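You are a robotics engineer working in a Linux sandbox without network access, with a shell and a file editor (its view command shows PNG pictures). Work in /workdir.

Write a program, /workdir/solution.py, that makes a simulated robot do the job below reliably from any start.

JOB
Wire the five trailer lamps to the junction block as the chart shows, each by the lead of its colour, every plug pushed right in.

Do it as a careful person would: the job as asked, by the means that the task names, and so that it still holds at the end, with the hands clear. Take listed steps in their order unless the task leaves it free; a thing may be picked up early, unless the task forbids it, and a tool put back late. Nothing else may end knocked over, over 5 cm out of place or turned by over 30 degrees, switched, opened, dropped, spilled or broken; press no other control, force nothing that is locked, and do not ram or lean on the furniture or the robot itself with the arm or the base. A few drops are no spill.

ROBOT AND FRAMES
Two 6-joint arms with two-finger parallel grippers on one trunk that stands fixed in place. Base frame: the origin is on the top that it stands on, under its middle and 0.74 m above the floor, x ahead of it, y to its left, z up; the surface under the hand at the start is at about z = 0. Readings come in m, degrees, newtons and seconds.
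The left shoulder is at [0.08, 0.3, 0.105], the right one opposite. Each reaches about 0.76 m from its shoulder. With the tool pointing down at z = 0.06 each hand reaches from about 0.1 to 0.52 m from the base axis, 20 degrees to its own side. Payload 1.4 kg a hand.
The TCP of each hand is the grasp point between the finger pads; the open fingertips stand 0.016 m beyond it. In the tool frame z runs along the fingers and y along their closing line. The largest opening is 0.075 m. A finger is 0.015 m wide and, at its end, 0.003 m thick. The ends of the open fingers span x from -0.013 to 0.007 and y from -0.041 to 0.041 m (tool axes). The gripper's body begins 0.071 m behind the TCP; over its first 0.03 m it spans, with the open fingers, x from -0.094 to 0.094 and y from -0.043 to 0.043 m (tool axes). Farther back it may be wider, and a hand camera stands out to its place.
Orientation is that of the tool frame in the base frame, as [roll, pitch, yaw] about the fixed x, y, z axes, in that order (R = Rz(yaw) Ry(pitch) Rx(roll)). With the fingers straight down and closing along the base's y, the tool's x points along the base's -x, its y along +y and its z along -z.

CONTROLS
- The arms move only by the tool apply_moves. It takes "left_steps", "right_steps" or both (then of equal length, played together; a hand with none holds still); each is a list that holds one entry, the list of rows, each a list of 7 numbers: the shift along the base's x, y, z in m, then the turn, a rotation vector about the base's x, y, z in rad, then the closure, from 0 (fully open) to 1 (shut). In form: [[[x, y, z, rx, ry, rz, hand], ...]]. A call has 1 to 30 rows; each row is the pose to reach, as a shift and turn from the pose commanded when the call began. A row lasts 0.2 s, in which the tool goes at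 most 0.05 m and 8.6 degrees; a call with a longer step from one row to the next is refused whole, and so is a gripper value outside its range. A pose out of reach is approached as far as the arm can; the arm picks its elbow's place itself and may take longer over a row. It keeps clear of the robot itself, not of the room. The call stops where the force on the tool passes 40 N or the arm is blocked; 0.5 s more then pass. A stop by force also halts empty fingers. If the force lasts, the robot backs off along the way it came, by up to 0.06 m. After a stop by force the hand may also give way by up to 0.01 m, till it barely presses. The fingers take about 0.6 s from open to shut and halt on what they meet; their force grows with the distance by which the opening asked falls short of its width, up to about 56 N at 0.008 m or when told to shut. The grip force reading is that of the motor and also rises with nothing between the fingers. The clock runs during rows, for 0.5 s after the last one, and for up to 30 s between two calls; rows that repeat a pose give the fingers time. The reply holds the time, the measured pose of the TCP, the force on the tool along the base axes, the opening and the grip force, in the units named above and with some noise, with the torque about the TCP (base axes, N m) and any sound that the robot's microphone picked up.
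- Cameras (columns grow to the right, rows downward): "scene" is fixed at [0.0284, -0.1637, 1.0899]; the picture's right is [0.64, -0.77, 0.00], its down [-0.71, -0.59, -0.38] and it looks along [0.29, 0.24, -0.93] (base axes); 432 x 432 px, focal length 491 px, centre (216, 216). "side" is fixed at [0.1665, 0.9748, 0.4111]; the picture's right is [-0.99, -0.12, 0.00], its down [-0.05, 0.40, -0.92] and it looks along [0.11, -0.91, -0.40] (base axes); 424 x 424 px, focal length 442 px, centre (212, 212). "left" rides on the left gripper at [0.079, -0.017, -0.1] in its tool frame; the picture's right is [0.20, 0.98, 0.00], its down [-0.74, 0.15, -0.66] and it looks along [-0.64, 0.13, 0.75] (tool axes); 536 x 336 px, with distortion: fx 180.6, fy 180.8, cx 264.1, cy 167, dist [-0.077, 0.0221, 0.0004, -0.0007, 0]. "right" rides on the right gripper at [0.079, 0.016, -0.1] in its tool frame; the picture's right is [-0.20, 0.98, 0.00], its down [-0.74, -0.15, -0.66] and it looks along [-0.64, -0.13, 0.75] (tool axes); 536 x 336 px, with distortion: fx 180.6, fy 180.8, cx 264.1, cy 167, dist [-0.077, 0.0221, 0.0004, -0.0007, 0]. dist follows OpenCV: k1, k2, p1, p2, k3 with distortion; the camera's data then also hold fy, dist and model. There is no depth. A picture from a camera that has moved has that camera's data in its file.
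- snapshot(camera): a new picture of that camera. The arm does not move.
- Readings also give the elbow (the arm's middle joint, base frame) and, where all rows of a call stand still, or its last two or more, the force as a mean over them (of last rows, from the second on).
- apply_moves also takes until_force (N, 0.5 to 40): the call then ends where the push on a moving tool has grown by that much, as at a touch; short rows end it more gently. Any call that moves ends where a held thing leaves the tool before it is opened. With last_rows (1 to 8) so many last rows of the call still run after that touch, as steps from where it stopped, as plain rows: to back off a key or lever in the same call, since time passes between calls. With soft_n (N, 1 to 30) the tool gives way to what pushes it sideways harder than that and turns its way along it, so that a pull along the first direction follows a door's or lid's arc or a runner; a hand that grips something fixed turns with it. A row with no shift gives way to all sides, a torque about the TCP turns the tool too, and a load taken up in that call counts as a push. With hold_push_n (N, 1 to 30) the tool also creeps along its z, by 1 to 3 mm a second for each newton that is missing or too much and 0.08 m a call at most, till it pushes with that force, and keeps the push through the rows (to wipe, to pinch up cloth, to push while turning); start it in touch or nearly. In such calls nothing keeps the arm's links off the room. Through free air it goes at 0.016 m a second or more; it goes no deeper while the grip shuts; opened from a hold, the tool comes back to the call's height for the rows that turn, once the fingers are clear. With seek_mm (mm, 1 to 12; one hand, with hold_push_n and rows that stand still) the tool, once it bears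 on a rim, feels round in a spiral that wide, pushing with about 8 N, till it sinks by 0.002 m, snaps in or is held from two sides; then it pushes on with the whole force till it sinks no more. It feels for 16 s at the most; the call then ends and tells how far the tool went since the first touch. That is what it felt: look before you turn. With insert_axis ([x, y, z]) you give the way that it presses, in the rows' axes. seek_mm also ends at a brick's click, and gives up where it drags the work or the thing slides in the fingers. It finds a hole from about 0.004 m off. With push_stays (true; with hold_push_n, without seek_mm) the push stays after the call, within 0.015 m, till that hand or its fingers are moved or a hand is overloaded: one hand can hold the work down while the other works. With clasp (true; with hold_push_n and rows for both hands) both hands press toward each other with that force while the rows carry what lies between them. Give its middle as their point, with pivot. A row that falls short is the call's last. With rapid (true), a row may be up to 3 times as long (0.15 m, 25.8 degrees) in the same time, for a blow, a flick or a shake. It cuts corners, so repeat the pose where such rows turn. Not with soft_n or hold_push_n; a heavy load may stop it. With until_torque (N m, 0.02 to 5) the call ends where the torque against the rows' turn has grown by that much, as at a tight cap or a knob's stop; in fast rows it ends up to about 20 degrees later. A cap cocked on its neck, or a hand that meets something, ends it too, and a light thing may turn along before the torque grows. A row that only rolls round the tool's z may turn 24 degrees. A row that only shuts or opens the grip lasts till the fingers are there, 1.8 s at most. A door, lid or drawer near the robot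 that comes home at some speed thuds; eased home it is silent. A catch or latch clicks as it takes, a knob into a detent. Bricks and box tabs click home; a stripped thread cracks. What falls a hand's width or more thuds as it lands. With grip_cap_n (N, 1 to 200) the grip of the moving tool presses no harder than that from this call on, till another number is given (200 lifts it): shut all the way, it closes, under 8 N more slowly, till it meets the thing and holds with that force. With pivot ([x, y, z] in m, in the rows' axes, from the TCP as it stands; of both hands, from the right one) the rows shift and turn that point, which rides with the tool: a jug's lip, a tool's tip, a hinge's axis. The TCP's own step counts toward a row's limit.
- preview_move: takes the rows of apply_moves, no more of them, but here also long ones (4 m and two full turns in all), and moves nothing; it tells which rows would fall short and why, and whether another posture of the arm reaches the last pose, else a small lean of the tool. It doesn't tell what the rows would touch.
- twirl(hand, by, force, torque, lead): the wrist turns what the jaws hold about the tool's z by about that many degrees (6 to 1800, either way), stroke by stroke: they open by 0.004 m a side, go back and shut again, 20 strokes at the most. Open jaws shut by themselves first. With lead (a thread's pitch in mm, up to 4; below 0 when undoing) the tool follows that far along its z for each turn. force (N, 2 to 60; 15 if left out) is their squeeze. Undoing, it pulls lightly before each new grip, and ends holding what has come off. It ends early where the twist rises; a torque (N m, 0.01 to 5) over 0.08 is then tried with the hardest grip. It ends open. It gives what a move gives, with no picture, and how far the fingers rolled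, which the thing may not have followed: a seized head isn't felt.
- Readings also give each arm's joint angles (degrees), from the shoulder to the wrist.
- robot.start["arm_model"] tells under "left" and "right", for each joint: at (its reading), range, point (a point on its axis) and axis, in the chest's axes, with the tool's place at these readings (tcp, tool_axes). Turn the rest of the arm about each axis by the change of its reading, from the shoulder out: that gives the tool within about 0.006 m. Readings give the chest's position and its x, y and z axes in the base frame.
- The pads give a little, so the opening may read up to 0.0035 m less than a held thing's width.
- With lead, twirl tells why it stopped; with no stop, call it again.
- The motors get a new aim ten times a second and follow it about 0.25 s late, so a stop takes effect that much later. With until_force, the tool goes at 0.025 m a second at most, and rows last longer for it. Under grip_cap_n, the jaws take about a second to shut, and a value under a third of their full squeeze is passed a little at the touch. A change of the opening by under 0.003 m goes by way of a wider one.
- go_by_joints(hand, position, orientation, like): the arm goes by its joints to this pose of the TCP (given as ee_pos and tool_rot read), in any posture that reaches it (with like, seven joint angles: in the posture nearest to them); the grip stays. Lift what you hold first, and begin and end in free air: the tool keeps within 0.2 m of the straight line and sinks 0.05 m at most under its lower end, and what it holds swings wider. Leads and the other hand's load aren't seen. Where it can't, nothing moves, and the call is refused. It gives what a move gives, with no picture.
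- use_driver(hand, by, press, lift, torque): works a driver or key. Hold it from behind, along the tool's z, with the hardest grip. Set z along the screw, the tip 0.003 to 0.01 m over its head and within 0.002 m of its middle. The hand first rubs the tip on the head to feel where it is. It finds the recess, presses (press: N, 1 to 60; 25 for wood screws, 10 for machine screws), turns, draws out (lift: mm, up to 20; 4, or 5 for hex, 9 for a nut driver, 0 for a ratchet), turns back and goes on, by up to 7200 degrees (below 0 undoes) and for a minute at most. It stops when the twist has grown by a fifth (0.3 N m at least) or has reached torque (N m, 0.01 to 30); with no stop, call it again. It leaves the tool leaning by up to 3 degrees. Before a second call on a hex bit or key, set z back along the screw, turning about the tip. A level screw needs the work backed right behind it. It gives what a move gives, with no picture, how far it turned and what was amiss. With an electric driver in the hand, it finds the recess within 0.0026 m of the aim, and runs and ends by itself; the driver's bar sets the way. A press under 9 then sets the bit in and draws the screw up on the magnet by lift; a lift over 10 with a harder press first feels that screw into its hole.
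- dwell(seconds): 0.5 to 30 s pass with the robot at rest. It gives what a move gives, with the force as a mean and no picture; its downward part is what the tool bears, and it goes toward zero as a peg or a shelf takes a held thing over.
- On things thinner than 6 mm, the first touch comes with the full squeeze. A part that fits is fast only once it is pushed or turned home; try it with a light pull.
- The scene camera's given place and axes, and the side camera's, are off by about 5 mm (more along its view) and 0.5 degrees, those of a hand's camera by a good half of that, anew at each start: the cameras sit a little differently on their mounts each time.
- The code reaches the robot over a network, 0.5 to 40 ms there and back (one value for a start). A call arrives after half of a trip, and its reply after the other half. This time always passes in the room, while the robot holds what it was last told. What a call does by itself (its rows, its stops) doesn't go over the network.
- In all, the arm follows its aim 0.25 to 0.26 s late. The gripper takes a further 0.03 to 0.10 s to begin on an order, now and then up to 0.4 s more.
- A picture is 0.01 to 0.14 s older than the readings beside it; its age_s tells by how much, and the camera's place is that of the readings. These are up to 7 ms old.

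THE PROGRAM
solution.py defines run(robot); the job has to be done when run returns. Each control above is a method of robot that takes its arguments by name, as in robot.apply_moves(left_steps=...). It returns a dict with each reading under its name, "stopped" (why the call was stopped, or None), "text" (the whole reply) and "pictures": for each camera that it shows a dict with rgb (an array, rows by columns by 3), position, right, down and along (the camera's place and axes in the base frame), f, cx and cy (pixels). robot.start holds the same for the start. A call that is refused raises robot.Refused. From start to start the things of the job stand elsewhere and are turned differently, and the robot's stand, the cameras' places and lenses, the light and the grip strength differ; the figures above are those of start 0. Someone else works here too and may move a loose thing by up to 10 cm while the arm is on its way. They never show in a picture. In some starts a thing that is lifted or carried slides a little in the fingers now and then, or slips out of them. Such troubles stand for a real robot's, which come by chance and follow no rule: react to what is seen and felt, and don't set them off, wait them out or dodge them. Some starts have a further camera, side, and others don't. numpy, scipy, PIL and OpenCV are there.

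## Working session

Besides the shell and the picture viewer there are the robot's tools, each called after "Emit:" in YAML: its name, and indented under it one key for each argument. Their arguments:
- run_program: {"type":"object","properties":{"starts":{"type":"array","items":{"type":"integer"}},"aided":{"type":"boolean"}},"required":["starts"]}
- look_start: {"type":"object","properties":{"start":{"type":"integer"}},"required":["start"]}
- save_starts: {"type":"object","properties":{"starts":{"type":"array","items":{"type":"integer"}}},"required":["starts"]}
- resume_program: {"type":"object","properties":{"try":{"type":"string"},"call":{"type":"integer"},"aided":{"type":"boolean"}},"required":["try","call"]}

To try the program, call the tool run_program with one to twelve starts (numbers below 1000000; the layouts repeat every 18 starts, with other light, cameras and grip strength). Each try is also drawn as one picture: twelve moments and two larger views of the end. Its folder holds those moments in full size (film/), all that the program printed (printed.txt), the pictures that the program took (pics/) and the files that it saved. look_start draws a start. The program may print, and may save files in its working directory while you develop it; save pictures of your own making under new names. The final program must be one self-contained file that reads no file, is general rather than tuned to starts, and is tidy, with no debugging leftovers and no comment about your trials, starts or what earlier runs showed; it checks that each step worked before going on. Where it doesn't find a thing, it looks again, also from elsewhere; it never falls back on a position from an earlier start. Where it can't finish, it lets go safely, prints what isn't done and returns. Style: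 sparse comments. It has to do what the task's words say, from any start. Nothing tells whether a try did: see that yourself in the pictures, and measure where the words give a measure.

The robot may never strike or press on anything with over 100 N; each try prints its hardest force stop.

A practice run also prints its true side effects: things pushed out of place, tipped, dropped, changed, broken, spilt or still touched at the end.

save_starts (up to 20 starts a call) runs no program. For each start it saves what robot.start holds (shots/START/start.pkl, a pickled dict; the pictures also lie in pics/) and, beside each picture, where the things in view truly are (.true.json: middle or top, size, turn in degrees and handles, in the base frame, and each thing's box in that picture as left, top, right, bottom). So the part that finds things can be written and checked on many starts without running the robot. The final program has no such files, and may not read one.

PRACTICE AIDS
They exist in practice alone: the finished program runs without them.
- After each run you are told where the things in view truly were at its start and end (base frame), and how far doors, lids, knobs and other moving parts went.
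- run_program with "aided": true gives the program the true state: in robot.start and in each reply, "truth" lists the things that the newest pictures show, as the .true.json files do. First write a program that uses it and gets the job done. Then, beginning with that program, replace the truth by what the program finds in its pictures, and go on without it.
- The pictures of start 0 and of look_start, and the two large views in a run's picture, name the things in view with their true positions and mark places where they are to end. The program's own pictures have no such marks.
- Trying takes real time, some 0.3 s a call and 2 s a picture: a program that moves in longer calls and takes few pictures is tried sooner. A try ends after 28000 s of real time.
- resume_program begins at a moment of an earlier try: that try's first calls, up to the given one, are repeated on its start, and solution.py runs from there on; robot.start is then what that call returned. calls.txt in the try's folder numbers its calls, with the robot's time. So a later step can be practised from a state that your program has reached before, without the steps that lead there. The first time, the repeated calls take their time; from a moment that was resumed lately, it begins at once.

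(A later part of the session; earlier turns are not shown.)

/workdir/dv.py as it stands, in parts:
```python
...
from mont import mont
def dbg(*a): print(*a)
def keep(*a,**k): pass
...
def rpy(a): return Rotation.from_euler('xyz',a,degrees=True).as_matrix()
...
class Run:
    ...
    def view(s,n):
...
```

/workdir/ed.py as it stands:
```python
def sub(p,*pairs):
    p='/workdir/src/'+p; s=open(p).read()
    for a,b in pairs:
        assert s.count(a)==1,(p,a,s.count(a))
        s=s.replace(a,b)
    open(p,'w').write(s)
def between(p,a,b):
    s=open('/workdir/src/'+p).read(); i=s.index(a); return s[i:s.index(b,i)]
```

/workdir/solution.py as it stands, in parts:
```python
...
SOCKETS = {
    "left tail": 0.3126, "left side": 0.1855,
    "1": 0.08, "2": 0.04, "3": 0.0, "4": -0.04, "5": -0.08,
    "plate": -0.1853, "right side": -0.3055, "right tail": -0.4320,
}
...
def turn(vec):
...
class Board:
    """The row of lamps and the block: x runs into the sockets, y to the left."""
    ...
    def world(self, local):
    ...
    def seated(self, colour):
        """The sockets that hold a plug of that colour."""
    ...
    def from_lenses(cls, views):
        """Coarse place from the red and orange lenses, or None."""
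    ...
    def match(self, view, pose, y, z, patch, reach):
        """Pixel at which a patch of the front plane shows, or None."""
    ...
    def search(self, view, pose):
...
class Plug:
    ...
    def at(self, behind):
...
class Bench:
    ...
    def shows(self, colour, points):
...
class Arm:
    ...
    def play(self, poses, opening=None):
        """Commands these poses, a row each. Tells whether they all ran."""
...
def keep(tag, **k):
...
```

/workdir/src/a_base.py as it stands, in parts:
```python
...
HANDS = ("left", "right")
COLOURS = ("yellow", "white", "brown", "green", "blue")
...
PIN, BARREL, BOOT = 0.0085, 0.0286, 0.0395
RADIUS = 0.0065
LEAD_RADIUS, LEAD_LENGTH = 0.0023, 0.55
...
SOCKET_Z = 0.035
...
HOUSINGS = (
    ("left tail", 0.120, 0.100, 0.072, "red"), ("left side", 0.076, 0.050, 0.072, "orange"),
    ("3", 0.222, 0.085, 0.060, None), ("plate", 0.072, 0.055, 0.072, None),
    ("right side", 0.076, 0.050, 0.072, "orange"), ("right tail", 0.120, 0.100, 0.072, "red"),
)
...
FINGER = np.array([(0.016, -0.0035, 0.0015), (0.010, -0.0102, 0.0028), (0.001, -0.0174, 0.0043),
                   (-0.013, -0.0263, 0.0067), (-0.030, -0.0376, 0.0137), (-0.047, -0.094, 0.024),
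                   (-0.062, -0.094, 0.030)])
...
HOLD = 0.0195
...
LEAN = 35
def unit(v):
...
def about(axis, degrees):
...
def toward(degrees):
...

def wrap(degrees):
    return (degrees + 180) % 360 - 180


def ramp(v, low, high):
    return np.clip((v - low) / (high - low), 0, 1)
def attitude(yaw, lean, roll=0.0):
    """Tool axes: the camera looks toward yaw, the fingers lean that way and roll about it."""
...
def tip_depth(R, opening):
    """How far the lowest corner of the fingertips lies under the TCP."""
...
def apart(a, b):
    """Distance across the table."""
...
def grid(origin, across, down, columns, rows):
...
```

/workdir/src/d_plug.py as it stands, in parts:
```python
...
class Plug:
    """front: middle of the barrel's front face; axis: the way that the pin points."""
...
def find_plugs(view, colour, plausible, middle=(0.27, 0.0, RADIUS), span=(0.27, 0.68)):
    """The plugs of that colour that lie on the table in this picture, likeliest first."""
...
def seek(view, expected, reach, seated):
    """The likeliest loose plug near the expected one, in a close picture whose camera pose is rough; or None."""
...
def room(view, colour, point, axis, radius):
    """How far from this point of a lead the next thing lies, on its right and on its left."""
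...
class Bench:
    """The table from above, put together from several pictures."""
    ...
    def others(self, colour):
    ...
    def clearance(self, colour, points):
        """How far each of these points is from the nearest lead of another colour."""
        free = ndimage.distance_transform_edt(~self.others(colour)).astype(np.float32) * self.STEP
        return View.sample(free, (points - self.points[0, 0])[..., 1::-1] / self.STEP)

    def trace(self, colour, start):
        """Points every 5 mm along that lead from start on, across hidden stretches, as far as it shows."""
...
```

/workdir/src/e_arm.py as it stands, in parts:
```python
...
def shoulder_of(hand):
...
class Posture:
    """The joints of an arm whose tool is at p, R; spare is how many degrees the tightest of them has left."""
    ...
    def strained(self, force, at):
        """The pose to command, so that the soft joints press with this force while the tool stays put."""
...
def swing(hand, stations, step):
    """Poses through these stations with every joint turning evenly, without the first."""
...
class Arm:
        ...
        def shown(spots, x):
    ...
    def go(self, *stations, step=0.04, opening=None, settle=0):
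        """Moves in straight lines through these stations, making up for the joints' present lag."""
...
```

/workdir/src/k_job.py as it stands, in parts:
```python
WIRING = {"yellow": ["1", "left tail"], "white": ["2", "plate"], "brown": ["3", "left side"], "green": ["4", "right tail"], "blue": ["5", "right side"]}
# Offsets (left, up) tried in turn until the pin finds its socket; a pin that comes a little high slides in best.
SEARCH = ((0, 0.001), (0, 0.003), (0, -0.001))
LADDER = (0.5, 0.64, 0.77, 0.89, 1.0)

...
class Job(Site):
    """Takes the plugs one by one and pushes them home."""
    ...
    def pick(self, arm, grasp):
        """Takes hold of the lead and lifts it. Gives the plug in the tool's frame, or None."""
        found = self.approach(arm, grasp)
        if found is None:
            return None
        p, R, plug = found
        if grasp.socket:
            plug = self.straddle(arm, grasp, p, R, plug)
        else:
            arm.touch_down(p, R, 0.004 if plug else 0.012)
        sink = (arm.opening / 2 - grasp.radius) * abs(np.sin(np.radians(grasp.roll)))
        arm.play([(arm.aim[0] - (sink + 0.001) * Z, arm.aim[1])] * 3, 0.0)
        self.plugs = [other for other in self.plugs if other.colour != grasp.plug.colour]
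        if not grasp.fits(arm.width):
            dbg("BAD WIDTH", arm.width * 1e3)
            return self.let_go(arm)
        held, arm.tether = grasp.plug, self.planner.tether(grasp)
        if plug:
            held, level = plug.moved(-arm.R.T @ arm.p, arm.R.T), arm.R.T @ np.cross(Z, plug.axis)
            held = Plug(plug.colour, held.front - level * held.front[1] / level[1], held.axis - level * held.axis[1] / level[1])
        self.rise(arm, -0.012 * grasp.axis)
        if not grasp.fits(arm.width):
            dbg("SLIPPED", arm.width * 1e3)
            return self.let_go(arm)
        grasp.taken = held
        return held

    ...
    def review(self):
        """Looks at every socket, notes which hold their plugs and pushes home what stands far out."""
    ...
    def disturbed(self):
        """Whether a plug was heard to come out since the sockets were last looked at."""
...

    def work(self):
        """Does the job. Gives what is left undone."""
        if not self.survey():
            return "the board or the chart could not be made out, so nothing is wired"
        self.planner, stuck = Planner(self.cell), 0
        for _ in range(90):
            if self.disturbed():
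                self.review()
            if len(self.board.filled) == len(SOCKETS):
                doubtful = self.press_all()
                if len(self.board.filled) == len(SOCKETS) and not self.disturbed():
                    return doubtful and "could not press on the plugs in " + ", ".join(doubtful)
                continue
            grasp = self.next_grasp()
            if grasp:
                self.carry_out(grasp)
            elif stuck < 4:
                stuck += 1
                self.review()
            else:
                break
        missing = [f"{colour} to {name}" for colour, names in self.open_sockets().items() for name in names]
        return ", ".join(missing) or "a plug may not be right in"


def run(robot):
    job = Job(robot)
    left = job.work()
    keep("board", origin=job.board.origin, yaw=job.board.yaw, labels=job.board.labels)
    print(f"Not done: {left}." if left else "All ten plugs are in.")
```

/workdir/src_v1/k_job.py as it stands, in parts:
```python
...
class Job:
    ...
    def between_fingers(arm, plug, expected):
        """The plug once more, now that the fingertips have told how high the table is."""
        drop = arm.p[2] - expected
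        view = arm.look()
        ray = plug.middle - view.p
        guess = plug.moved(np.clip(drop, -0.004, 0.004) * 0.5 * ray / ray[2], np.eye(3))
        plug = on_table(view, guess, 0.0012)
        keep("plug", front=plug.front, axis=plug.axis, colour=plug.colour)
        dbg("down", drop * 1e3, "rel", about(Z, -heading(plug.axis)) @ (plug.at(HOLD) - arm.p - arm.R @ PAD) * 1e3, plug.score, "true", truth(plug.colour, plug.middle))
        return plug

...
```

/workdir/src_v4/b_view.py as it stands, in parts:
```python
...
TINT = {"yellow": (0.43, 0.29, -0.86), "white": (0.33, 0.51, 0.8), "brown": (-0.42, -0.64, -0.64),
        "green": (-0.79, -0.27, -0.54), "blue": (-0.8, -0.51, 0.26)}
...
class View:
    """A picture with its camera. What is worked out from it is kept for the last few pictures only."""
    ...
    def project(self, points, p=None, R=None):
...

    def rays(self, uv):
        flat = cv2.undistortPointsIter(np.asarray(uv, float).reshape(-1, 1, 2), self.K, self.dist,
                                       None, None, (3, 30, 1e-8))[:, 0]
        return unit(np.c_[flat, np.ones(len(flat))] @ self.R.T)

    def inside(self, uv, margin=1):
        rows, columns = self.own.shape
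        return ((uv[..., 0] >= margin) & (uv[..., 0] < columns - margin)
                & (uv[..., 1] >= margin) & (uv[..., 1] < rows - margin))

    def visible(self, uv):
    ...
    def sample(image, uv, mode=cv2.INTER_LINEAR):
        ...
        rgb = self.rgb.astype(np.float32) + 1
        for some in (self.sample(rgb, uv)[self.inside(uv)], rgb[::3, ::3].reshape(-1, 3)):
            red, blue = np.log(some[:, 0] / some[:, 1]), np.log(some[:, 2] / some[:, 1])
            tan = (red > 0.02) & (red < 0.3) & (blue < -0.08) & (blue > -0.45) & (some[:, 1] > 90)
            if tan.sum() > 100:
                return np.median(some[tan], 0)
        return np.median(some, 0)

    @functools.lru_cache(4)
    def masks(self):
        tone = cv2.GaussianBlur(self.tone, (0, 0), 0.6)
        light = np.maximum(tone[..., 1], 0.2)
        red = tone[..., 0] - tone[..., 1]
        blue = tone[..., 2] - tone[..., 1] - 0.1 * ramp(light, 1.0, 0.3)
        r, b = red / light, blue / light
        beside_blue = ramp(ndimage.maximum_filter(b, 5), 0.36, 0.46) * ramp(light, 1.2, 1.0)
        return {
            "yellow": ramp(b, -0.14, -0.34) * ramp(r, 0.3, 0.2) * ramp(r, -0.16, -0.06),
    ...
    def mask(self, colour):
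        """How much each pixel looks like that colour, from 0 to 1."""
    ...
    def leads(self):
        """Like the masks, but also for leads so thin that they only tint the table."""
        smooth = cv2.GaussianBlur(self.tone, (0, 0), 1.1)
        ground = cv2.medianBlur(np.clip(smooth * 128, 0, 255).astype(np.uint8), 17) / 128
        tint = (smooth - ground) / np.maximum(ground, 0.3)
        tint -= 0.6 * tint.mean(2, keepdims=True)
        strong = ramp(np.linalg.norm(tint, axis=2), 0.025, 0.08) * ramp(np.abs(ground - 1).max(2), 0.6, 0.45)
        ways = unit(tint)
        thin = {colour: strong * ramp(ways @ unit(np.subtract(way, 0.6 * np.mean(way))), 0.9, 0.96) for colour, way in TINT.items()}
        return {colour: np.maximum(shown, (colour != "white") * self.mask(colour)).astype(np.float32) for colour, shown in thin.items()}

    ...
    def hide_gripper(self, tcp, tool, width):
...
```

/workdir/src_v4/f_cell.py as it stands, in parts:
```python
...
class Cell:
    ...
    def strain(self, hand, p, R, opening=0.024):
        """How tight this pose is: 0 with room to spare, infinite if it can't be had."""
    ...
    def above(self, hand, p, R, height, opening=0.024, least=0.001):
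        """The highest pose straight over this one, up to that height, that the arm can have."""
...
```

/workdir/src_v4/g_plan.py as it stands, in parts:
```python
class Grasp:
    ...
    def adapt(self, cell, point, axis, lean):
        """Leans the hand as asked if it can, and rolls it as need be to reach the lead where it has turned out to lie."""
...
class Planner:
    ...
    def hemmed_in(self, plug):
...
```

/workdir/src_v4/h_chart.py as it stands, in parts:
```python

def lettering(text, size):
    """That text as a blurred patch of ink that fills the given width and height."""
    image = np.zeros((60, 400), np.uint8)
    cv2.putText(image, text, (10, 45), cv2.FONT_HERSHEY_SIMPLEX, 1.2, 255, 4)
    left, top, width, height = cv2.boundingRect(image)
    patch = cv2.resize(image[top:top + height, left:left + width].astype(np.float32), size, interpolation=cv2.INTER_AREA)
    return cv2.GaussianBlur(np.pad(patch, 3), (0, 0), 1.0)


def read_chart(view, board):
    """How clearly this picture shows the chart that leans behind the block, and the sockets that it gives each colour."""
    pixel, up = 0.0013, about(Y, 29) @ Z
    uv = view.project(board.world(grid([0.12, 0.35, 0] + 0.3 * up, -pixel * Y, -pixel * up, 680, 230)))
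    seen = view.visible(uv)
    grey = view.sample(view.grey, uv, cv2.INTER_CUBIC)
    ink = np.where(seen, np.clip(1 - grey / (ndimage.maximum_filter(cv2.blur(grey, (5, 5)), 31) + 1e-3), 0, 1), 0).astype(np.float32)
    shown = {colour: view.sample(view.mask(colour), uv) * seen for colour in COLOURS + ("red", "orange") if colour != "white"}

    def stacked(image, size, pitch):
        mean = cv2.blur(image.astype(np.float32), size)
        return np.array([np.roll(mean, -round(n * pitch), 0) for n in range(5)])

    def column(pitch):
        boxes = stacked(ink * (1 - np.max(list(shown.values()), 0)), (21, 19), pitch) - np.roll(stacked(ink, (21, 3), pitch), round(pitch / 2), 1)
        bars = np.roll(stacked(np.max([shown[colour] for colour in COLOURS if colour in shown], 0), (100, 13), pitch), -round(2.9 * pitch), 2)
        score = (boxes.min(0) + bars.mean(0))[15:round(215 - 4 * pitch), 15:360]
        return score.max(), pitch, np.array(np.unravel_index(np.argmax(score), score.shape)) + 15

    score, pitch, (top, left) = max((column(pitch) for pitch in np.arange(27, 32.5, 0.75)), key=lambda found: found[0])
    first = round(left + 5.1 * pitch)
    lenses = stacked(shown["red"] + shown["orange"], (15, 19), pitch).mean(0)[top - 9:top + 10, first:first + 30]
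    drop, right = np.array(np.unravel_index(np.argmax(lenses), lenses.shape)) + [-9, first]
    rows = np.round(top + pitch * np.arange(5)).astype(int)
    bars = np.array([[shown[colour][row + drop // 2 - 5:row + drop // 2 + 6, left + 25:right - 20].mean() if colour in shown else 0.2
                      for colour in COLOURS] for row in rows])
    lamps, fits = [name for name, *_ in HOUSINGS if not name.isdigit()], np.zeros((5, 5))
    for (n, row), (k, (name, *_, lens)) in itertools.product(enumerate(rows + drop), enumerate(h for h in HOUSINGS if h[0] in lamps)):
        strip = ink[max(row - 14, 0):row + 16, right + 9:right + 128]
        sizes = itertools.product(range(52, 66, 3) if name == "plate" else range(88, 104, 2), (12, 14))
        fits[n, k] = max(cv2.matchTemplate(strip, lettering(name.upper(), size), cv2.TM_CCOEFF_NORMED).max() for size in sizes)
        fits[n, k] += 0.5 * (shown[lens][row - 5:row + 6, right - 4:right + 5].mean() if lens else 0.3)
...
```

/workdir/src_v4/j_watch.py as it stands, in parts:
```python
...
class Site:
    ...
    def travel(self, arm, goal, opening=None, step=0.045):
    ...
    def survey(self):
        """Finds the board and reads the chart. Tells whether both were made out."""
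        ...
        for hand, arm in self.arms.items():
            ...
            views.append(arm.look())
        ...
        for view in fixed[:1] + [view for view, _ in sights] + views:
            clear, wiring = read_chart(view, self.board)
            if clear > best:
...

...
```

```bash
cd /workdir; cp -r src src_v5; python3 - <<'E'
from ed import *
sub('k_job.py',
('''        sink = (arm.opening / 2 - grasp.radius) * abs(np.sin(np.radians(grasp.roll)))
        arm.play([(arm.aim[0] - (sink + 0.001) * Z, arm.aim[1])] * 3, 0.0)
''','''        # In a rolled hand the lower finger rises as it shuts, so the hand sinks before it grips.
        sink = 0.001 + 1.3 * (arm.opening / 2 - grasp.radius) * abs(np.sin(np.radians(grasp.roll)))
        low = arm.aim[0] - sink * Z, arm.aim[1]
        if sink > 0.0015:
            arm.play([low], 2 * grasp.radius + 0.003)
        arm.play([low] * 3, 0.0)
'''),
('# Offsets (left, up) tried in turn until the pin finds its socket; a pin that comes a little high slides in best.\n','# Offsets (left, up) at which the pin is offered to its socket, in turn.\n'),
('LADDER = (','# Shares of the full force with which a plug is pushed, in turn.\nLADDER = ('),
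('''    def work(self):
''','''    def complete(self):
        return len(self.board.filled) == len(SOCKETS) and not self.disturbed()

    def work(self):
'''),
('''                if len(self.board.filled) == len(SOCKETS) and not self.disturbed():
                    return doubtful''','''                if self.complete():
                    self.review()
                if self.complete():
                    return doubtful'''),
('''    job = Job(robot)
    left = job.work()
    keep("board", origin=job.board.origin, yaw=job.board.yaw, labels=job.board.labels)
''','''    left = Job(robot).work()
'''))
E
cat > mkfinal.py <<'E'
import glob,re,ast
s=''.join(open(f).read() for f in sorted(glob.glob('/workdir/src/[a-y]_*.py')))
s=''.join(l for l in s.splitlines(True) if not re.match(r'\s*(dbg\(|keep\(|WIRING = )',l))
head='''"""Wires the five trailer lamps to the junction block as the chart shows.

The robot finds the board and reads the chart, then takes the plugs one by one, steers each to its socket by the
hand's camera and pushes it until it snaps. A plug that lies badly is laid elsewhere first. At the end every plug
is pressed once more and looked at.
"""
'''
s=head+s
t=ast.parse(s)
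assert not re.search(r'\b(dbg|truth|WIRING)\b|\bkeep\(',s)
used={n.id for n in ast.walk(t) if isinstance(n,ast.Name) and isinstance(n.ctx,ast.Load)}|{n.attr for n in ast.walk(t) if isinstance(n,ast.Attribute) and isinstance(n.ctx,ast.Load)}
for n in ast.walk(t):
    if isinstance(n,(ast.FunctionDef,ast.ClassDef)) and n.name not in used and n.name not in('run','__init__'): print('unused def',n.name)
    if isinstance(n,ast.Attribute) and isinstance(n.ctx,ast.Store) and n.attr not in used: print('unused attr',n.attr)
    if isinstance(n,ast.FunctionDef):
        load={m.id for m in ast.walk(n) if isinstance(m,ast.Name) and isinstance(m.ctx,ast.Load)}
        for v in {m.id for m in ast.walk(n) if isinstance(m,ast.Name) and isinstance(m.ctx,ast.Store)}|{a.arg for a in n.args.args}:
            if v not in load and v not in('_','self'): print('unused',n.name,v)
for n in t.body:
    if isinstance(n,ast.Assign):
        for m in ast.walk(n.targets[0]):
            if isinstance(m,ast.Name) and m.id not in used: print('unused const',m.id)
open('/workdir/solution.py','w').write(s); L=s.split('\n'); print(len(L),'lines;',sum(len(l)>120 for l in L),'over 120;',sum(len(l)>130 for l in L),'over 130')
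E
python3 mkfinal.py; awk 'length>125{print FILENAME":"FNR": "$0}' src/*.py | grep -vE ': +(dbg|keep)\(|WIRING'
```

```text
unused def wrap
unused def rays
1942 lines; 47 over 120; 11 over 130
src/b_view.py:112:         thin = {colour: strong * ramp(ways @ unit(np.subtract(way, 0.6 * np.mean(way))), 0.9, 0.96) for colour, way in TINT.items()}
src/b_view.py:113:         return {colour: np.maximum(shown, (colour != "white") * self.mask(colour)).astype(np.float32) for colour, shown in thin.items()}
src/b_view.py:139:             rings = [[(x, side * (width / 2 + y), z) for x, y in ((flare, 0), (0.007, 0), (0.007, thick), (flare, thick / 2))]
src/b_view.py:151:         profiles = [sum(self.sample(signal, line + k * sideways, cv2.INTER_CUBIC) for k in (-1, 0, 1)) / 3 for signal in signals]
src/b_view.py:152:         return steps, line, np.maximum(-2 * ndimage.gaussian_filter1d(profiles, 1.3, axis=2, order=1, mode="nearest"), 0).sum(0)
src/d_plug.py:136:             behind |= (z < 0.0165) & (x < 0.008) & (x > np.interp(-z, -FINGER[:, 0], FINGER[:, 1])) & (z < points[:, 2] + 0.003)
src/d_plug.py:234:     return max(found, key=lambda p: p.score + 0.2 * (p.axis @ expected.axis > 0.6) - 2 * apart(p.middle, expected.middle), default=None)
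src/d_plug.py:279:                 self.shown[colour] = np.maximum(self.shown[colour], view.sample(mask, uv).reshape(fine.shape[:3]).max(2) * good)
src/d_plug.py:312:         return View.sample(ndimage.maximum_filter(self.shown[colour], 3), (points - self.points[0, 0])[..., 1::-1] / self.STEP)
src/g_plan.py:46:         return sum(weight if h == hand else 0.4 for c, h, p, weight in self.setbacks if c == colour and apart(p, point) < 0.02)
src/g_plan.py:72:         return max((self.cell.above(grasp.hand, q, R, p[2] + 0.08, 0.03) for q in (back, p)), key=lambda pose: round(pose[0][2], 3))
src/h_chart.py:18:     ink = np.where(seen, np.clip(1 - grey / (ndimage.maximum_filter(cv2.blur(grey, (5, 5)), 31) + 1e-3), 0, 1), 0).astype(np.float32)
src/h_chart.py:19:     shown = {colour: view.sample(view.mask(colour), uv) * seen for colour in COLOURS + ("red", "orange") if colour != "white"}
src/h_chart.py:26:         boxes = stacked(ink * (1 - np.max(list(shown.values()), 0)), (21, 19), pitch) - np.roll(stacked(ink, (21, 3), pitch), round(pitch / 2), 1)
src/h_chart.py:27:         bars = np.roll(stacked(np.max([shown[colour] for colour in COLOURS if colour in shown], 0), (100, 13), pitch), -round(2.9 * pitch), 2)
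src/h_chart.py:36:     bars = np.array([[shown[colour][row + drop // 2 - 5:row + drop // 2 + 6, left + 25:right - 20].mean() if colour in shown else 0.2
src/h_chart.py:39:     for (n, row), (k, (name, *_, lens)) in itertools.product(enumerate(rows + drop), enumerate(h for h in HOUSINGS if h[0] in lamps)):
src/h_chart.py:42:         fits[n, k] = max(cv2.matchTemplate(strip, lettering(name.upper(), size), cv2.TM_CCOEFF_NORMED).max() for size in sizes)
src/j_watch.py:50:                 if self.travel(arm, goal, 0.03) or arm.go(wide, step=0.025) and arm.play(swing(arm.name, [arm.aim, goal], 0.025), 0.03):
src/j_watch.py:164:                 if self.travel(arm, (shoulder_of(hand) * [1, 1, 0] + reach * toward(yaw) + 0.14 * Z, attitude(yaw, -5)), 0.05):
src/j_watch.py:202:         barrel = self.board.world(grid([-0.008, SOCKETS[name] - 0.003, SOCKET_Z + 0.002], -0.004 * X, 0.003 * Y, 5, 3)).reshape(-1, 3)
src/k_job.py:89:                 ray, level = plug.middle - view.p, arm.p[2] - tip_depth(arm.R, arm.width) + RADIUS + 0.015 * abs(plug.axis[2])
src/k_job.py:135:             held = Plug(plug.colour, held.front - level * held.front[1] / level[1], held.axis - level * held.axis[1] / level[1])
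src/k_job.py:164:         return self.board.world([0, SOCKETS[name] + left, SOCKET_Z + up]) + ahead * (ray / (ray @ axis) if ahead < 0 else axis)
```

```bash
cd /workdir; awk 'length>120&&length<=125{print FILENAME":"FNR": "$0}' src/*.py | grep -vE ': +(dbg|keep)\(|WIRING'
```

```text
src/d_plug.py:192:     return fill * (0.65 + 0.35 * np.minimum(lead / np.maximum(0.8 * fill, 0.1), 1)) - 0.8 * rim - 0.6 * ahead - 0.4 * neck
src/d_plug.py:203:     points = grid(np.subtract(middle, [*span, 0]), step * Y, step * X, round(2 * span[1] / step), round(2 * span[0] / step))
src/d_plug.py:254:         uv = view.project(grid(point - 0.007 * axis - (radius - LEAD_RADIUS) * Z + side * offsets[0] * np.cross(Z, axis),
src/d_plug.py:294:         links = [(index[:rows - i, max(-j, 0):columns - max(j, 0)].ravel(), index[i:, max(j, 0):columns + min(j, 0)].ravel(),
src/e_arm.py:183:             rows = [[*map(float, p - self.aim[0]), *map(float, vec), closure] for (p, _), vec in zip(poses[:count], turns)]
src/e_arm.py:246:             poses = [posture.strained(f * axis, at) for f in np.linspace(reached, force, 3 + int((force - reached) / 4))[1:]]
src/f_cell.py:28:         plugs = [((-0.06, SOCKETS[name] - 0.008, 0.024), (0, SOCKETS[name] + 0.008, 0.042)) for name in self.board.filled]
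src/f_cell.py:92:         up, over = (self.above(hand, *pose, 0.115 if pose[0][2] < 0.095 else 0, opening, least) for pose in (arm.aim, goal))
src/g_plan.py:25:         """Leans the hand as asked if it can, and rolls it as need be to reach the lead where it has turned out to lie."""
src/g_plan.py:76:         if Posture(grasp.hand, p + 0.062 * Z, R).spare < 2.5 or not self.cell.possible(grasp.hand, p + 0.05 * Z, R, 0.03):
src/g_plan.py:100:             spots.append((HOLD, plug.at(HOLD), plug.axis, ramp(free, 0.012, 0.008).sum() * 0.6 + 1.5 * self.hemmed_in(plug)))
src/h_chart.py:8:     patch = cv2.resize(image[top:top + height, left:left + width].astype(np.float32), size, interpolation=cv2.INTER_AREA)
src/h_chart.py:13:     """How clearly this picture shows the chart that leans behind the block, and the sockets that it gives each colour."""
src/j_watch.py:19:         return {colour: [name for name in names if name not in self.board.filled] for colour, names in self.wiring.items()}
src/j_watch.py:109:         read, shifts, _ = (np.array(column) for column in zip(*(fix for arm in self.arms.values() for fix in arm.fixes)))
src/j_watch.py:173:             refuted = sum(colour == plug.colour and apart(point, plug.at(HOLD)) < 0.02 for colour, point in self.phantoms)
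src/j_watch.py:196:                 known += [self.board.world([-0.07, SOCKETS[name], 0]) for name in self.wiring[colour] if name not in names]
src/k_job.py:36:             guess = seek(view, Plug(colour, point + HOLD * axis, axis), 0.03 if plug else 0.075, self.board.seated(colour))
src/k_job.py:50:         """Brings the open fingers over the lead, looking twice on the way. Gives the pose that grips it, and the plug."""
src/k_job.py:71:             able = grasp.adapt(self.cell, middle, axis, np.clip(LEAN + plug.pitch, 20, 43) if grasp.socket else grasp.lean)
src/k_job.py:104:             goal = arm.p + np.clip(along, -0.012, 0.012) * axis + np.clip(up, -0.006, 0.006) * Z if stage else p + 0.002 * Z
src/k_job.py:152:             trail = 0.0 if grasp.on_plug or self.cell.strain(arm.name, p + 0.045 * axis + 0.025 * Z, R) == np.inf else 0.045
src/k_job.py:205:         for place in ((-0.032, aside, 0.002), (-0.02, 0.6 * aside, 0.008), (-0.02, 0.024, 0.028), (-0.02, -0.024, 0.028)):
```

```bash
cd /workdir; python3 - <<'E'
from ed import *
sub('a_base.py',('''def wrap(degrees):
    return (degrees + 180) % 360 - 180


''',''))
sub('b_view.py',(between('b_view.py','    def rays(','    def inside('),''),
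(between('b_view.py','        ways = unit(tint)','    @functools.lru_cache(4)\n    def signals'),
'''        tint, shown = unit(tint), {}
        for colour, way in TINT.items():
            thin = strong * ramp(tint @ unit(np.subtract(way, 0.6 * np.mean(way))), 0.9, 0.96)
            shown[colour] = np.maximum(thin, (colour != "white") * self.mask(colour)).astype(np.float32)
        return shown

'''),
('''            rings = [[(x, side * (width / 2 + y), z) for x, y in ((flare, 0), (0.007, 0), (0.007, thick), (flare, thick / 2))]
''','''            rings = [[(x, side * (width / 2 + y), z)
                      for x, y in ((flare, 0), (0.007, 0), (0.007, thick), (flare, thick / 2))]
'''),
('''        profiles = [sum(self.sample(signal, line + k * sideways, cv2.INTER_CUBIC) for k in (-1, 0, 1)) / 3 for signal in signals]
        return steps, line, np.maximum(-2 * ndimage.gaussian_filter1d(profiles, 1.3, axis=2, order=1, mode="nearest"), 0).sum(0)
''','''        profiles = [sum(self.sample(signal, line + k * sideways, cv2.INTER_CUBIC) for k in (-1, 0, 1)) / 3
                    for signal in signals]
        slopes = ndimage.gaussian_filter1d(profiles, 1.3, axis=2, order=1, mode="nearest")
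        return steps, line, np.maximum(-2 * slopes, 0).sum(0)
'''))
sub('d_plug.py',
('''            behind |= (z < 0.0165) & (x < 0.008) & (x > np.interp(-z, -FINGER[:, 0], FINGER[:, 1])) & (z < points[:, 2] + 0.003)
''','''            flare = np.interp(-z, -FINGER[:, 0], FINGER[:, 1])
            behind |= (z < 0.0165) & (x < 0.008) & (x > flare) & (z < points[:, 2] + 0.003)
'''),
('''    return max(found, key=lambda p: p.score + 0.2 * (p.axis @ expected.axis > 0.6) - 2 * apart(p.middle, expected.middle), default=None)
''','''    return max(found, default=None,
               key=lambda p: p.score + 0.2 * (p.axis @ expected.axis > 0.6) - 2 * apart(p.middle, expected.middle))
'''),
('''                self.shown[colour] = np.maximum(self.shown[colour], view.sample(mask, uv).reshape(fine.shape[:3]).max(2) * good)
''','''                shown = view.sample(mask, uv).reshape(fine.shape[:3]).max(2) * good
                self.shown[colour] = np.maximum(self.shown[colour], shown)

    def at(self, image, points):
        return View.sample(image, (points - self.points[0, 0])[..., 1::-1] / self.STEP)
'''),
('''        free = ndimage.distance_transform_edt(~self.others(colour)).astype(np.float32) * self.STEP
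        return View.sample(free, (points - self.points[0, 0])[..., 1::-1] / self.STEP)
''','''        return self.at(ndimage.distance_transform_edt(~self.others(colour)).astype(np.float32) * self.STEP, points)
'''),
('return View.sample(ndimage.maximum_filter(self.shown[colour], 3), (points - self.points[0, 0])[..., 1::-1] / self.STEP)','return self.at(ndimage.maximum_filter(self.shown[colour], 3), points)'),
('''    return fill * (0.65 + 0.35 * np.minimum(lead / np.maximum(0.8 * fill, 0.1), 1)) - 0.8 * rim - 0.6 * ahead - 0.4 * neck
''','''    attached = np.minimum(lead / np.maximum(0.8 * fill, 0.1), 1)
    return fill * (0.65 + 0.35 * attached) - 0.8 * rim - 0.6 * ahead - 0.4 * neck
'''),
('''    points = grid(np.subtract(middle, [*span, 0]), step * Y, step * X, round(2 * span[1] / step), round(2 * span[0] / step))
''','''    rows, columns = (round(2 * half / step) for half in span)
    points = grid(np.subtract(middle, [*span, 0]), step * Y, step * X, columns, rows)
'''),
('''        uv = view.project(grid(point - 0.007 * axis - (radius - LEAD_RADIUS) * Z + side * offsets[0] * np.cross(Z, axis),
                               0.002 * axis, side * 0.001 * np.cross(Z, axis), 7, len(offsets)))
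''','''        out = side * np.cross(Z, axis)
        corner = point - 0.007 * axis - (radius - LEAD_RADIUS) * Z + offsets[0] * out
        uv = view.project(grid(corner, 0.002 * axis, 0.001 * out, 7, len(offsets)))
'''),
('''        links = [(index[:rows - i, max(-j, 0):columns - max(j, 0)].ravel(), index[i:, max(j, 0):columns + min(j, 0)].ravel(),
                  np.hypot(i, j) * self.STEP) for i, j in ((0, 1), (1, -1), (1, 0), (1, 1))]
''','''        links = [(index[:rows - i, max(-j, 0):columns - max(j, 0)].ravel(),
                  index[i:, max(j, 0):columns + min(j, 0)].ravel(), np.hypot(i, j) * self.STEP)
                 for i, j in ((0, 1), (1, -1), (1, 0), (1, 1))]
'''))
sub('e_arm.py',
('''            rows = [[*map(float, p - self.aim[0]), *map(float, vec), closure] for (p, _), vec in zip(poses[:count], turns)]
''','''            rows = [np.r_[p - self.aim[0], vec, closure].tolist() for (p, _), vec in zip(poses[:count], turns)]
'''),
('''            poses = [posture.strained(f * axis, at) for f in np.linspace(reached, force, 3 + int((force - reached) / 4))[1:]]
''','''            forces = np.linspace(reached, force, 3 + int((force - reached) / 4))[1:]
            poses = [posture.strained(f * axis, at) for f in forces]
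'''))
sub('f_cell.py',
('''0.042)) for name in self.board.filled]''','''0.042))
                 for name in self.board.filled]'''),
('''opening, least) for pose in (arm.aim, goal))''','''opening, least)
                    for pose in (arm.aim, goal))'''))
sub('g_plan.py',
('''else 0.4 for c, h, p, weight in self.setbacks if c''','''else 0.4 for c, h, p, weight in self.setbacks
                   if c'''),
('''        return max((self.cell.above(grasp.hand, q, R, p[2] + 0.08, 0.03) for q in (back, p)), key=lambda pose: round(pose[0][2], 3))
''','''        poses = [self.cell.above(grasp.hand, q, R, p[2] + 0.08, 0.03) for q in (back, p)]
        return max(poses, key=lambda pose: round(pose[0][2], 3))
'''),
('Leans the hand as asked if it can, and rolls it as need be to reach the lead where it has turned out to lie.','Leans the hand as asked if it can, and rolls it as need be to reach the lead where it now shows.'),
('''        if Posture(grasp.hand, p + 0.062 * Z, R).spare < 2.5 or not self''','''        if (Posture(grasp.hand, p + 0.062 * Z, R).spare < 2.5
                or not self'''),('p + 0.05 * Z, R, 0.03):','p + 0.05 * Z, R, 0.03)):'),
('''            spots.append((HOLD, plug.at(HOLD), plug.axis, ramp(free, 0.012, 0.008).sum() * 0.6 + 1.5 * self.hemmed_in(plug)))
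''','''            cost = 0.6 * ramp(free, 0.012, 0.008).sum() + 1.5 * self.hemmed_in(plug)
            spots.append((HOLD, plug.at(HOLD), plug.axis, cost))
'''))
sub('j_watch.py',
('''                if self.travel(arm, goal, 0.03) or arm.go(wide, step=0.025) and arm.play(swing(arm.name, [arm.aim, goal], 0.025), 0.03):
                    return
''','''                if self.travel(arm, goal, 0.03):
                    return
                if arm.go(wide, step=0.025) and arm.play(swing(arm.name, [arm.aim, goal], 0.025), 0.03):
                    return
'''),
('''                if self.travel(arm, (shoulder_of(hand) * [1, 1, 0] + reach * toward(yaw) + 0.14 * Z, attitude(yaw, -5)), 0.05):
''','''                p = shoulder_of(hand) * [1, 1, 0] + reach * toward(yaw) + 0.14 * Z
                if self.travel(arm, (p, attitude(yaw, -5)), 0.05):
'''),
('''        barrel = self.board.world(grid([-0.008, SOCKETS[name] - 0.003, SOCKET_Z + 0.002], -0.004 * X, 0.003 * Y, 5, 3)).reshape(-1, 3)
''','''        corner = [-0.008, SOCKETS[name] - 0.003, SOCKET_Z + 0.002]
        barrel = self.board.world(grid(corner, -0.004 * X, 0.003 * Y, 5, 3)).reshape(-1, 3)
'''),
('''self.board.filled] for colour, names in self.wiring.items()}''','''self.board.filled]
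                for colour, names in self.wiring.items()}'''),
('''        read, shifts, _ = (np.array(column) for column in zip(*(fix for arm in self.arms.values() for fix in arm.fixes)))
''','''        fixes = [fix for arm in self.arms.values() for fix in arm.fixes]
        read, shifts, _ = (np.array(column) for column in zip(*fixes))
'''),
('sum(colour == plug.colour and apart(point, plug.at(HOLD)) < 0.02 for colour, point in self.phantoms)','sum(c == plug.colour and apart(point, plug.at(HOLD)) < 0.02 for c, point in self.phantoms)'),
('''0]) for name in self.wiring[colour] if name not in names]''','''0])
                          for name in self.wiring[colour] if name not in names]'''))
sub('k_job.py',
('''                ray, level = plug.middle - view.p, arm.p[2] - tip_depth(arm.R, arm.width) + RADIUS + 0.015 * abs(plug.axis[2])
''','''                ray = plug.middle - view.p
                level = arm.p[2] - tip_depth(arm.R, arm.width) + RADIUS + 0.015 * abs(plug.axis[2])
'''),
('''            held = Plug(plug.colour, held.front - level * held.front[1] / level[1], held.axis - level * held.axis[1] / level[1])
''','''            held = Plug(plug.colour, *(v - level * v[1] / level[1] for v in (held.front, held.axis)))
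'''),
('''        return self.board.world([0, SOCKETS[name] + left, SOCKET_Z + up]) + ahead * (ray / (ray @ axis) if ahead < 0 else axis)
''','''        way = ray / (ray @ axis) if ahead < 0 else axis
        return self.board.world([0, SOCKETS[name] + left, SOCKET_Z + up]) + ahead * way
'''),
('''            guess = seek(view, Plug(colour, point + HOLD * axis, axis), 0.03 if plug else 0.075, self.board.seated(colour))
''','''            expected = Plug(colour, point + HOLD * axis, axis)
            guess = seek(view, expected, 0.03 if plug else 0.075, self.board.seated(colour))
'''),
('Brings the open fingers over the lead, looking twice on the way. Gives the pose that grips it, and the plug.','Brings the open fingers over the lead, looking twice on the way. Gives the gripping pose and the plug.'),
('''            able = grasp.adapt(self.cell, middle, axis, np.clip(LEAN + plug.pitch, 20, 43) if grasp.socket else grasp.lean)
''','''            lean = np.clip(LEAN + plug.pitch, 20, 43) if grasp.socket else grasp.lean
            able = grasp.adapt(self.cell, middle, axis, lean)
'''),
('''            goal = arm.p + np.clip(along, -0.012, 0.012) * axis + np.clip(up, -0.006, 0.006) * Z if stage else p + 0.002 * Z
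''','''            nudge = np.clip(along, -0.012, 0.012) * axis + np.clip(up, -0.006, 0.006) * Z
            goal = arm.p + nudge if stage else p + 0.002 * Z
'''),
('''            trail = 0.0 if grasp.on_plug or self.cell.strain(arm.name, p + 0.045 * axis + 0.025 * Z, R) == np.inf else 0.045
''','''            trail = 0.045 * (not grasp.on_plug and self.cell.strain(arm.name, p + 0.045 * axis + 0.025 * Z, R) < np.inf)
'''),
('''        for place in ((-0.032, aside, 0.002), (-0.02, 0.6 * aside, 0.008), (-0.02, 0.024, 0.028), (-0.02, -0.024, 0.028)):
''','''        lookouts = (-0.032, aside, 0.002), (-0.02, 0.6 * aside, 0.008), (-0.02, 0.024, 0.028), (-0.02, -0.024, 0.028)
        for place in lookouts:
'''))
open('src/h_chart.py','w').write('''

def lettering(text, size):
    """That text as a blurred patch of ink that fills the given width and height."""
    image = np.zeros((60, 400), np.uint8)
    cv2.putText(image, text, (10, 45), cv2.FONT_HERSHEY_SIMPLEX, 1.2, 255, 4)
    left, top, width, height = cv2.boundingRect(image)
    patch = image[top:top + height, left:left + width].astype(np.float32)
    return cv2.GaussianBlur(np.pad(cv2.resize(patch, size, interpolation=cv2.INTER_AREA), 3), (0, 0), 1.0)


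def stacked(image, size, pitch):
    """The mean over a box of that size, for each of five rows that lie pitch apart."""
    mean = cv2.blur(image.astype(np.float32), size)
    return np.array([np.roll(mean, -round(n * pitch), 0) for n in range(5)])


class Chart:
    """The chart that leans behind the block, flattened. Each row has a number, a lead's colour, a lens and a name."""

    LAMPS = [(name, lens) for name, *_, lens in HOUSINGS if not name.isdigit()]

    def __init__(self, view, board):
        pixel, up = 0.0013, about(Y, 29) @ Z
        uv = view.project(board.world(grid([0.12, 0.35, 0] + 0.3 * up, -pixel * Y, -pixel * up, 680, 230)))
        seen, grey = view.visible(uv), view.sample(view.grey, uv, cv2.INTER_CUBIC)
        paper = ndimage.maximum_filter(cv2.blur(grey, (5, 5)), 31) + 1e-3
        self.ink = np.where(seen, np.clip(1 - grey / paper, 0, 1), 0).astype(np.float32)
        self.leads = {colour: view.sample(view.mask(colour), uv) * seen for colour in COLOURS if colour != "white"}
        self.lenses = {colour: view.sample(view.mask(colour), uv) * seen for colour in ("red", "orange")}

    def numbers(self, pitch):
        """How well rows of this pitch fit, the pitch, and where the first row's number is."""
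        coloured = np.max(list(self.leads.values()), 0)
        black = self.ink * (1 - np.max([coloured, *self.lenses.values()], 0))
        boxes = stacked(black, (21, 19), pitch) - np.roll(stacked(self.ink, (21, 3), pitch), round(pitch / 2), 1)
        bars = np.roll(stacked(coloured, (100, 13), pitch), -round(2.9 * pitch), 2)
        score = (boxes.min(0) + bars.mean(0))[15:round(215 - 4 * pitch), 15:360]
        return score.max(), pitch, np.array(np.unravel_index(np.argmax(score), score.shape)) + 15

    def bar(self, row, left, right):
        """How well each colour fits the bar in this row."""
        return [self.leads[c][row - 5:row + 6, left + 25:right - 20].mean() if c in self.leads else 0.2 for c in COLOURS]

    def lamp(self, row, right, name, lens):
        """How well that lamp's name and lens fit this row."""
        strip = self.ink[max(row - 14, 0):row + 16, right + 9:right + 128]
        sizes = itertools.product(range(52, 66, 3) if name == "plate" else range(88, 104, 2), (12, 14))
        fit = max(cv2.matchTemplate(strip, lettering(name.upper(), size), cv2.TM_CCOEFF_NORMED).max() for size in sizes)
        return fit + 0.5 * (self.lenses[lens][row - 5:row + 6, right - 4:right + 5].mean() if lens else 0.3)

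    def read(self):
        """How clearly the chart shows, and the two sockets that it gives each colour."""
        score, pitch, (top, left) = max(map(self.numbers, np.arange(27, 32.5, 0.75)), key=lambda found: found[0])
        first = round(left + 5.1 * pitch)
        lenses = stacked(sum(self.lenses.values()), (15, 19), pitch).mean(0)[top - 9:top + 10, first:first + 30]
        drop, right = np.array(np.unravel_index(np.argmax(lenses), lenses.shape)) + [-9, first]
        rows = np.round(top + pitch * np.arange(5)).astype(int)
        bars = np.array([self.bar(row + drop // 2, left, right) for row in rows])
        fits = np.array([[self.lamp(row + drop, right, *lamp) for lamp in self.LAMPS] for row in rows])
        colours, lamps = (linear_sum_assignment(table, maximize=True)[1] for table in (bars, fits))
        clear = min(score, *(2 * bars[range(5), colours]), *(fits[range(5), lamps] - 0.4))
        dbg("chart", score, pitch, top, left, drop, right - left, bars[range(5), colours] * 10, fits[range(5), lamps] * 10)
        return clear, {COLOURS[colours[n]]: [str(n + 1), self.LAMPS[lamps[n]][0]] for n in range(5)}
''')
sub('j_watch.py',('read_chart(view, self.board)','Chart(view, self.board).read()'))
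E
sed -i 's/^def dbg(\*a): print(\*a)/def dbg(*a): print(*a)\ndef wrap(d): return (d+180)%360-180/' dv.py
python3 mkfinal.py; awk 'length>120{print FNR": "$0}' solution.py
cat > t52.py <<'E'
from dv import *
old={}; exec(compile(''.join(open(f).read() for f in sorted(glob.glob('src_v5/[a-y]_*.py'))),'old','exec'),old)
dbg=old['dbg']=lambda *a:None; old['keep']=lambda *a,**k:None
for name in ('011_start54','010_start44','011_start63'):
    r=Run(name); n0=[n for n in sorted(r.shots) if r.shots[n][0]=='scene'][0]
    def both(n):
        c,rr,L=r.shots[n]; p=dict(rr['pictures'][c]); p['rgb']=cv2.imread(r.files[n])[:,:,::-1]; out=[View(p),old['View'](p)]
        if c in HANDS:
            for v in out: v.hide_gripper(np.array(L[c+'_ee_pos']),rpy(L[c+'_tool_rot']),L[c+'_width'])
        return out
    a,b=both(n0); B=Board.from_lenses([a]); Bo=old['Board'].from_lenses([b])
    x,y=Chart(a,B).read(),old['read_chart'](b,Bo); print(name,x[0],y[0],x[1]==y[1]==WIRING)
    for n in sorted(r.shots)[3:14:5]:
        u,v=both(n); print('  hand',Chart(u,B).read()[0],old['read_chart'](v,Bo)[0])
    for c in COLOURS:
        P,Q=find_plugs(a,c,lambda *_:True),old['find_plugs'](b,c,lambda *_:True)
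        assert len(P)==len(Q) and all(np.allclose(p.front,q.front) and abs(p.score-q.score)<1e-9 for p,q in zip(P,Q))
        for p in P: assert np.allclose(room(a,c,p.at(HOLD),p.axis,RADIUS),old['room'](b,c,p.at(HOLD),p.axis,RADIUS))
    E1,E2=Bench([a],B),old['Bench']([b],Bo); l1,l2=E1.trace('blue',P[0].at(BOOT)),E2.trace('blue',P[0].at(BOOT))
    print('  bench',np.allclose(l1,l2),np.allclose(E1.clearance('blue',l1),E2.clearance('blue',l2)),np.allclose(E1.shows('blue',l1),E2.shows('blue',l2)))
E
python3 t52.py; grep -h "wiring" runs/01*/dbg.txt | awk '{print $3,$4}' | sort | tr '\n' ';'
```

```text
1984 lines; 1 over 120; 0 over 130
1410:         return [self.leads[c][row - 5:row + 6, left + 25:right - 20].mean() if c in self.leads else 0.2 for c in COLOURS]
chart 0.56884676 30.0 55 196 2 153 [9.77 2.   4.16 6.91 8.14] [11.26  9.8  10.92 11.6  11.06]
011_start54 0.4 0.4 True
chart 0.8702745 29.25 50 171 5 161 [9.95 2.   4.56 6.67 8.15] [12.27 10.06 11.7  12.39 11.46]
  hand 0.4 0.4
chart 0.8243517 27.0 68 204 3 145 [8.21 2.   4.86 9.12 8.93] [0.   3.28 6.01 8.35 8.92]
  hand -0.4 -0.4
chart 0.4450658 27.0 68 251 3 138 [3.78 2.   3.64 7.84 8.18] [7.26 3.6  3.77 6.58 3.46]
  hand -0.054039657 -0.054039651155471824
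  bench True True True
chart 0.9634174 30.0 56 189 1 172 [9.99 2.   5.15 7.29 8.35] [12.64 10.26 12.34 10.87  8.93]
010_start44 0.4 0.4 True
chart 0.89482117 30.0 62 188 1 173 [9.98 2.   5.11 7.15 8.27] [12.75 10.42 12.66 13.   12.79]
  hand 0.4 0.4
chart 0.8100168 30.0 76 173 -8 182 [4.85 2.   3.9  8.73 8.86] [0.   4.57 5.08 6.04 8.93]
  hand -0.4 -0.4
chart 0.37552324 31.5 73 202 -9 161 [0.55 2.   3.51 4.72 5.56] [2.35 3.01 7.54 3.1  3.69]
  hand -0.16532663 -0.16532661914825442
  bench True True True
chart 0.98698086 30.0 50 189 2 169 [9.99 2.   5.36 7.57 8.47] [11.41  9.94 12.09 12.58 12.19]
011_start63 0.4 0.4 True
chart 0.98615795 29.25 59 184 4 173 [9.97 2.   4.88 6.77 8.27] [ 9.3  10.24  8.09  3.89  7.24]
  hand -0.010965973 -0.010965982079505943
chart 0.72445637 27.0 101 222 -9 150 [5.54 2.   3.96 8.66 8.73] [0.   3.74 2.23 7.7  8.81]
  hand -0.4 -0.4
chart 0.33315134 28.5 86 233 -9 145 [0.77 2.   3.   3.99 4.07] [3.97 2.06 2.33 1.94 2.64]
  hand -0.2062355 -0.2062354922294617
  bench True True True
0.334 True;0.400 True;0.400 True;0.400 True;0.400 True;0.400 True;0.400 True;0.400 True;0.400 True;0.400 True;0.400 True;0.400 True;0.400 True;0.400 True;0.400 True;
```

```bash
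cd /workdir; python3 - <<'E'
from ed import *
sub('h_chart.py',('''        return [self.leads[c][row - 5:row + 6, left + 25:right - 20].mean() if c in self.leads else 0.2 for c in COLOURS]
''','''        box = np.s_[row - 5:row + 6, left + 25:right - 20]
        return [self.leads[colour][box].mean() if colour in self.leads else 0.2 for colour in COLOURS]
'''))
E
python3 t52.py | grep -v -E "^chart|hand"; python3 mkfinal.py; cp solution.py final_v6.py; cp -r src src_v6; grep -nE "open\(|pickle|print\(|#" solution.py | cut -c1-150
```

```text
011_start54 0.4 0.4 True
  bench True True True
010_start44 0.4 0.4 True
  bench True True True
011_start63 0.4 0.4 True
  bench True True True
1985 lines; 0 over 120; 0 over 130
22:# Plug, measured along its axis from the barrel's front face.
27:# Sockets along the board, from the middle of the junction block; all lie in one upright plane.
34:# Housings: socket at the middle, width, depth, height, colour of the lens.
41:# A finger in the tool frame: z, x of its flared edge, thickness. Its straight edge is at x = 0.007.
46:# Where the axis of a held plug crosses the pads, and how far behind the barrel's front that is.
49:# The fingers lean this far toward the pin, so that they clear the housings when the plug is home.
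119:# How each lead changes the red, green and blue of the table under it.
122:# Weights on red, green and blue that are high on a plug of that colour and low beside it.
469:# Where the barrel's shaded rear rim seems to lie, and by how many pixels blur swells an outline.
802:# N m for each radian that a joint is held off its aim, from the shoulder to the wrist.
804:# Balls (x, y, z, radius) that fill a finger, y from its pad, and the rest of the hand.
919:        # Where the far end of the held lead is plugged in, and how far from there the hand may go.
1035:        # The arm counts as blocked once it trails its command by 0.1 m.
1064:    # The wall on the right, with a margin, measured along the board.
1278:            # Near a plug that is home its lead hangs in the air, and a pull on it draws the plug out.
1435:# Where along the board each hand stops to look at the sockets.
1645:# Offsets (left, up) at which the pin is offered to its socket, in turn.
1647:# Shares of the full force with which a plug is pushed, in turn.
1718:        # In the hand's shadow the white plug's outline is too faint to tell its distance by.
1758:        # In a rolled hand the lower finger rises as it shuts, so the hand sinks before it grips.
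1984:    print(f"Not done: {left}." if left else "All ten plugs are in.")
```

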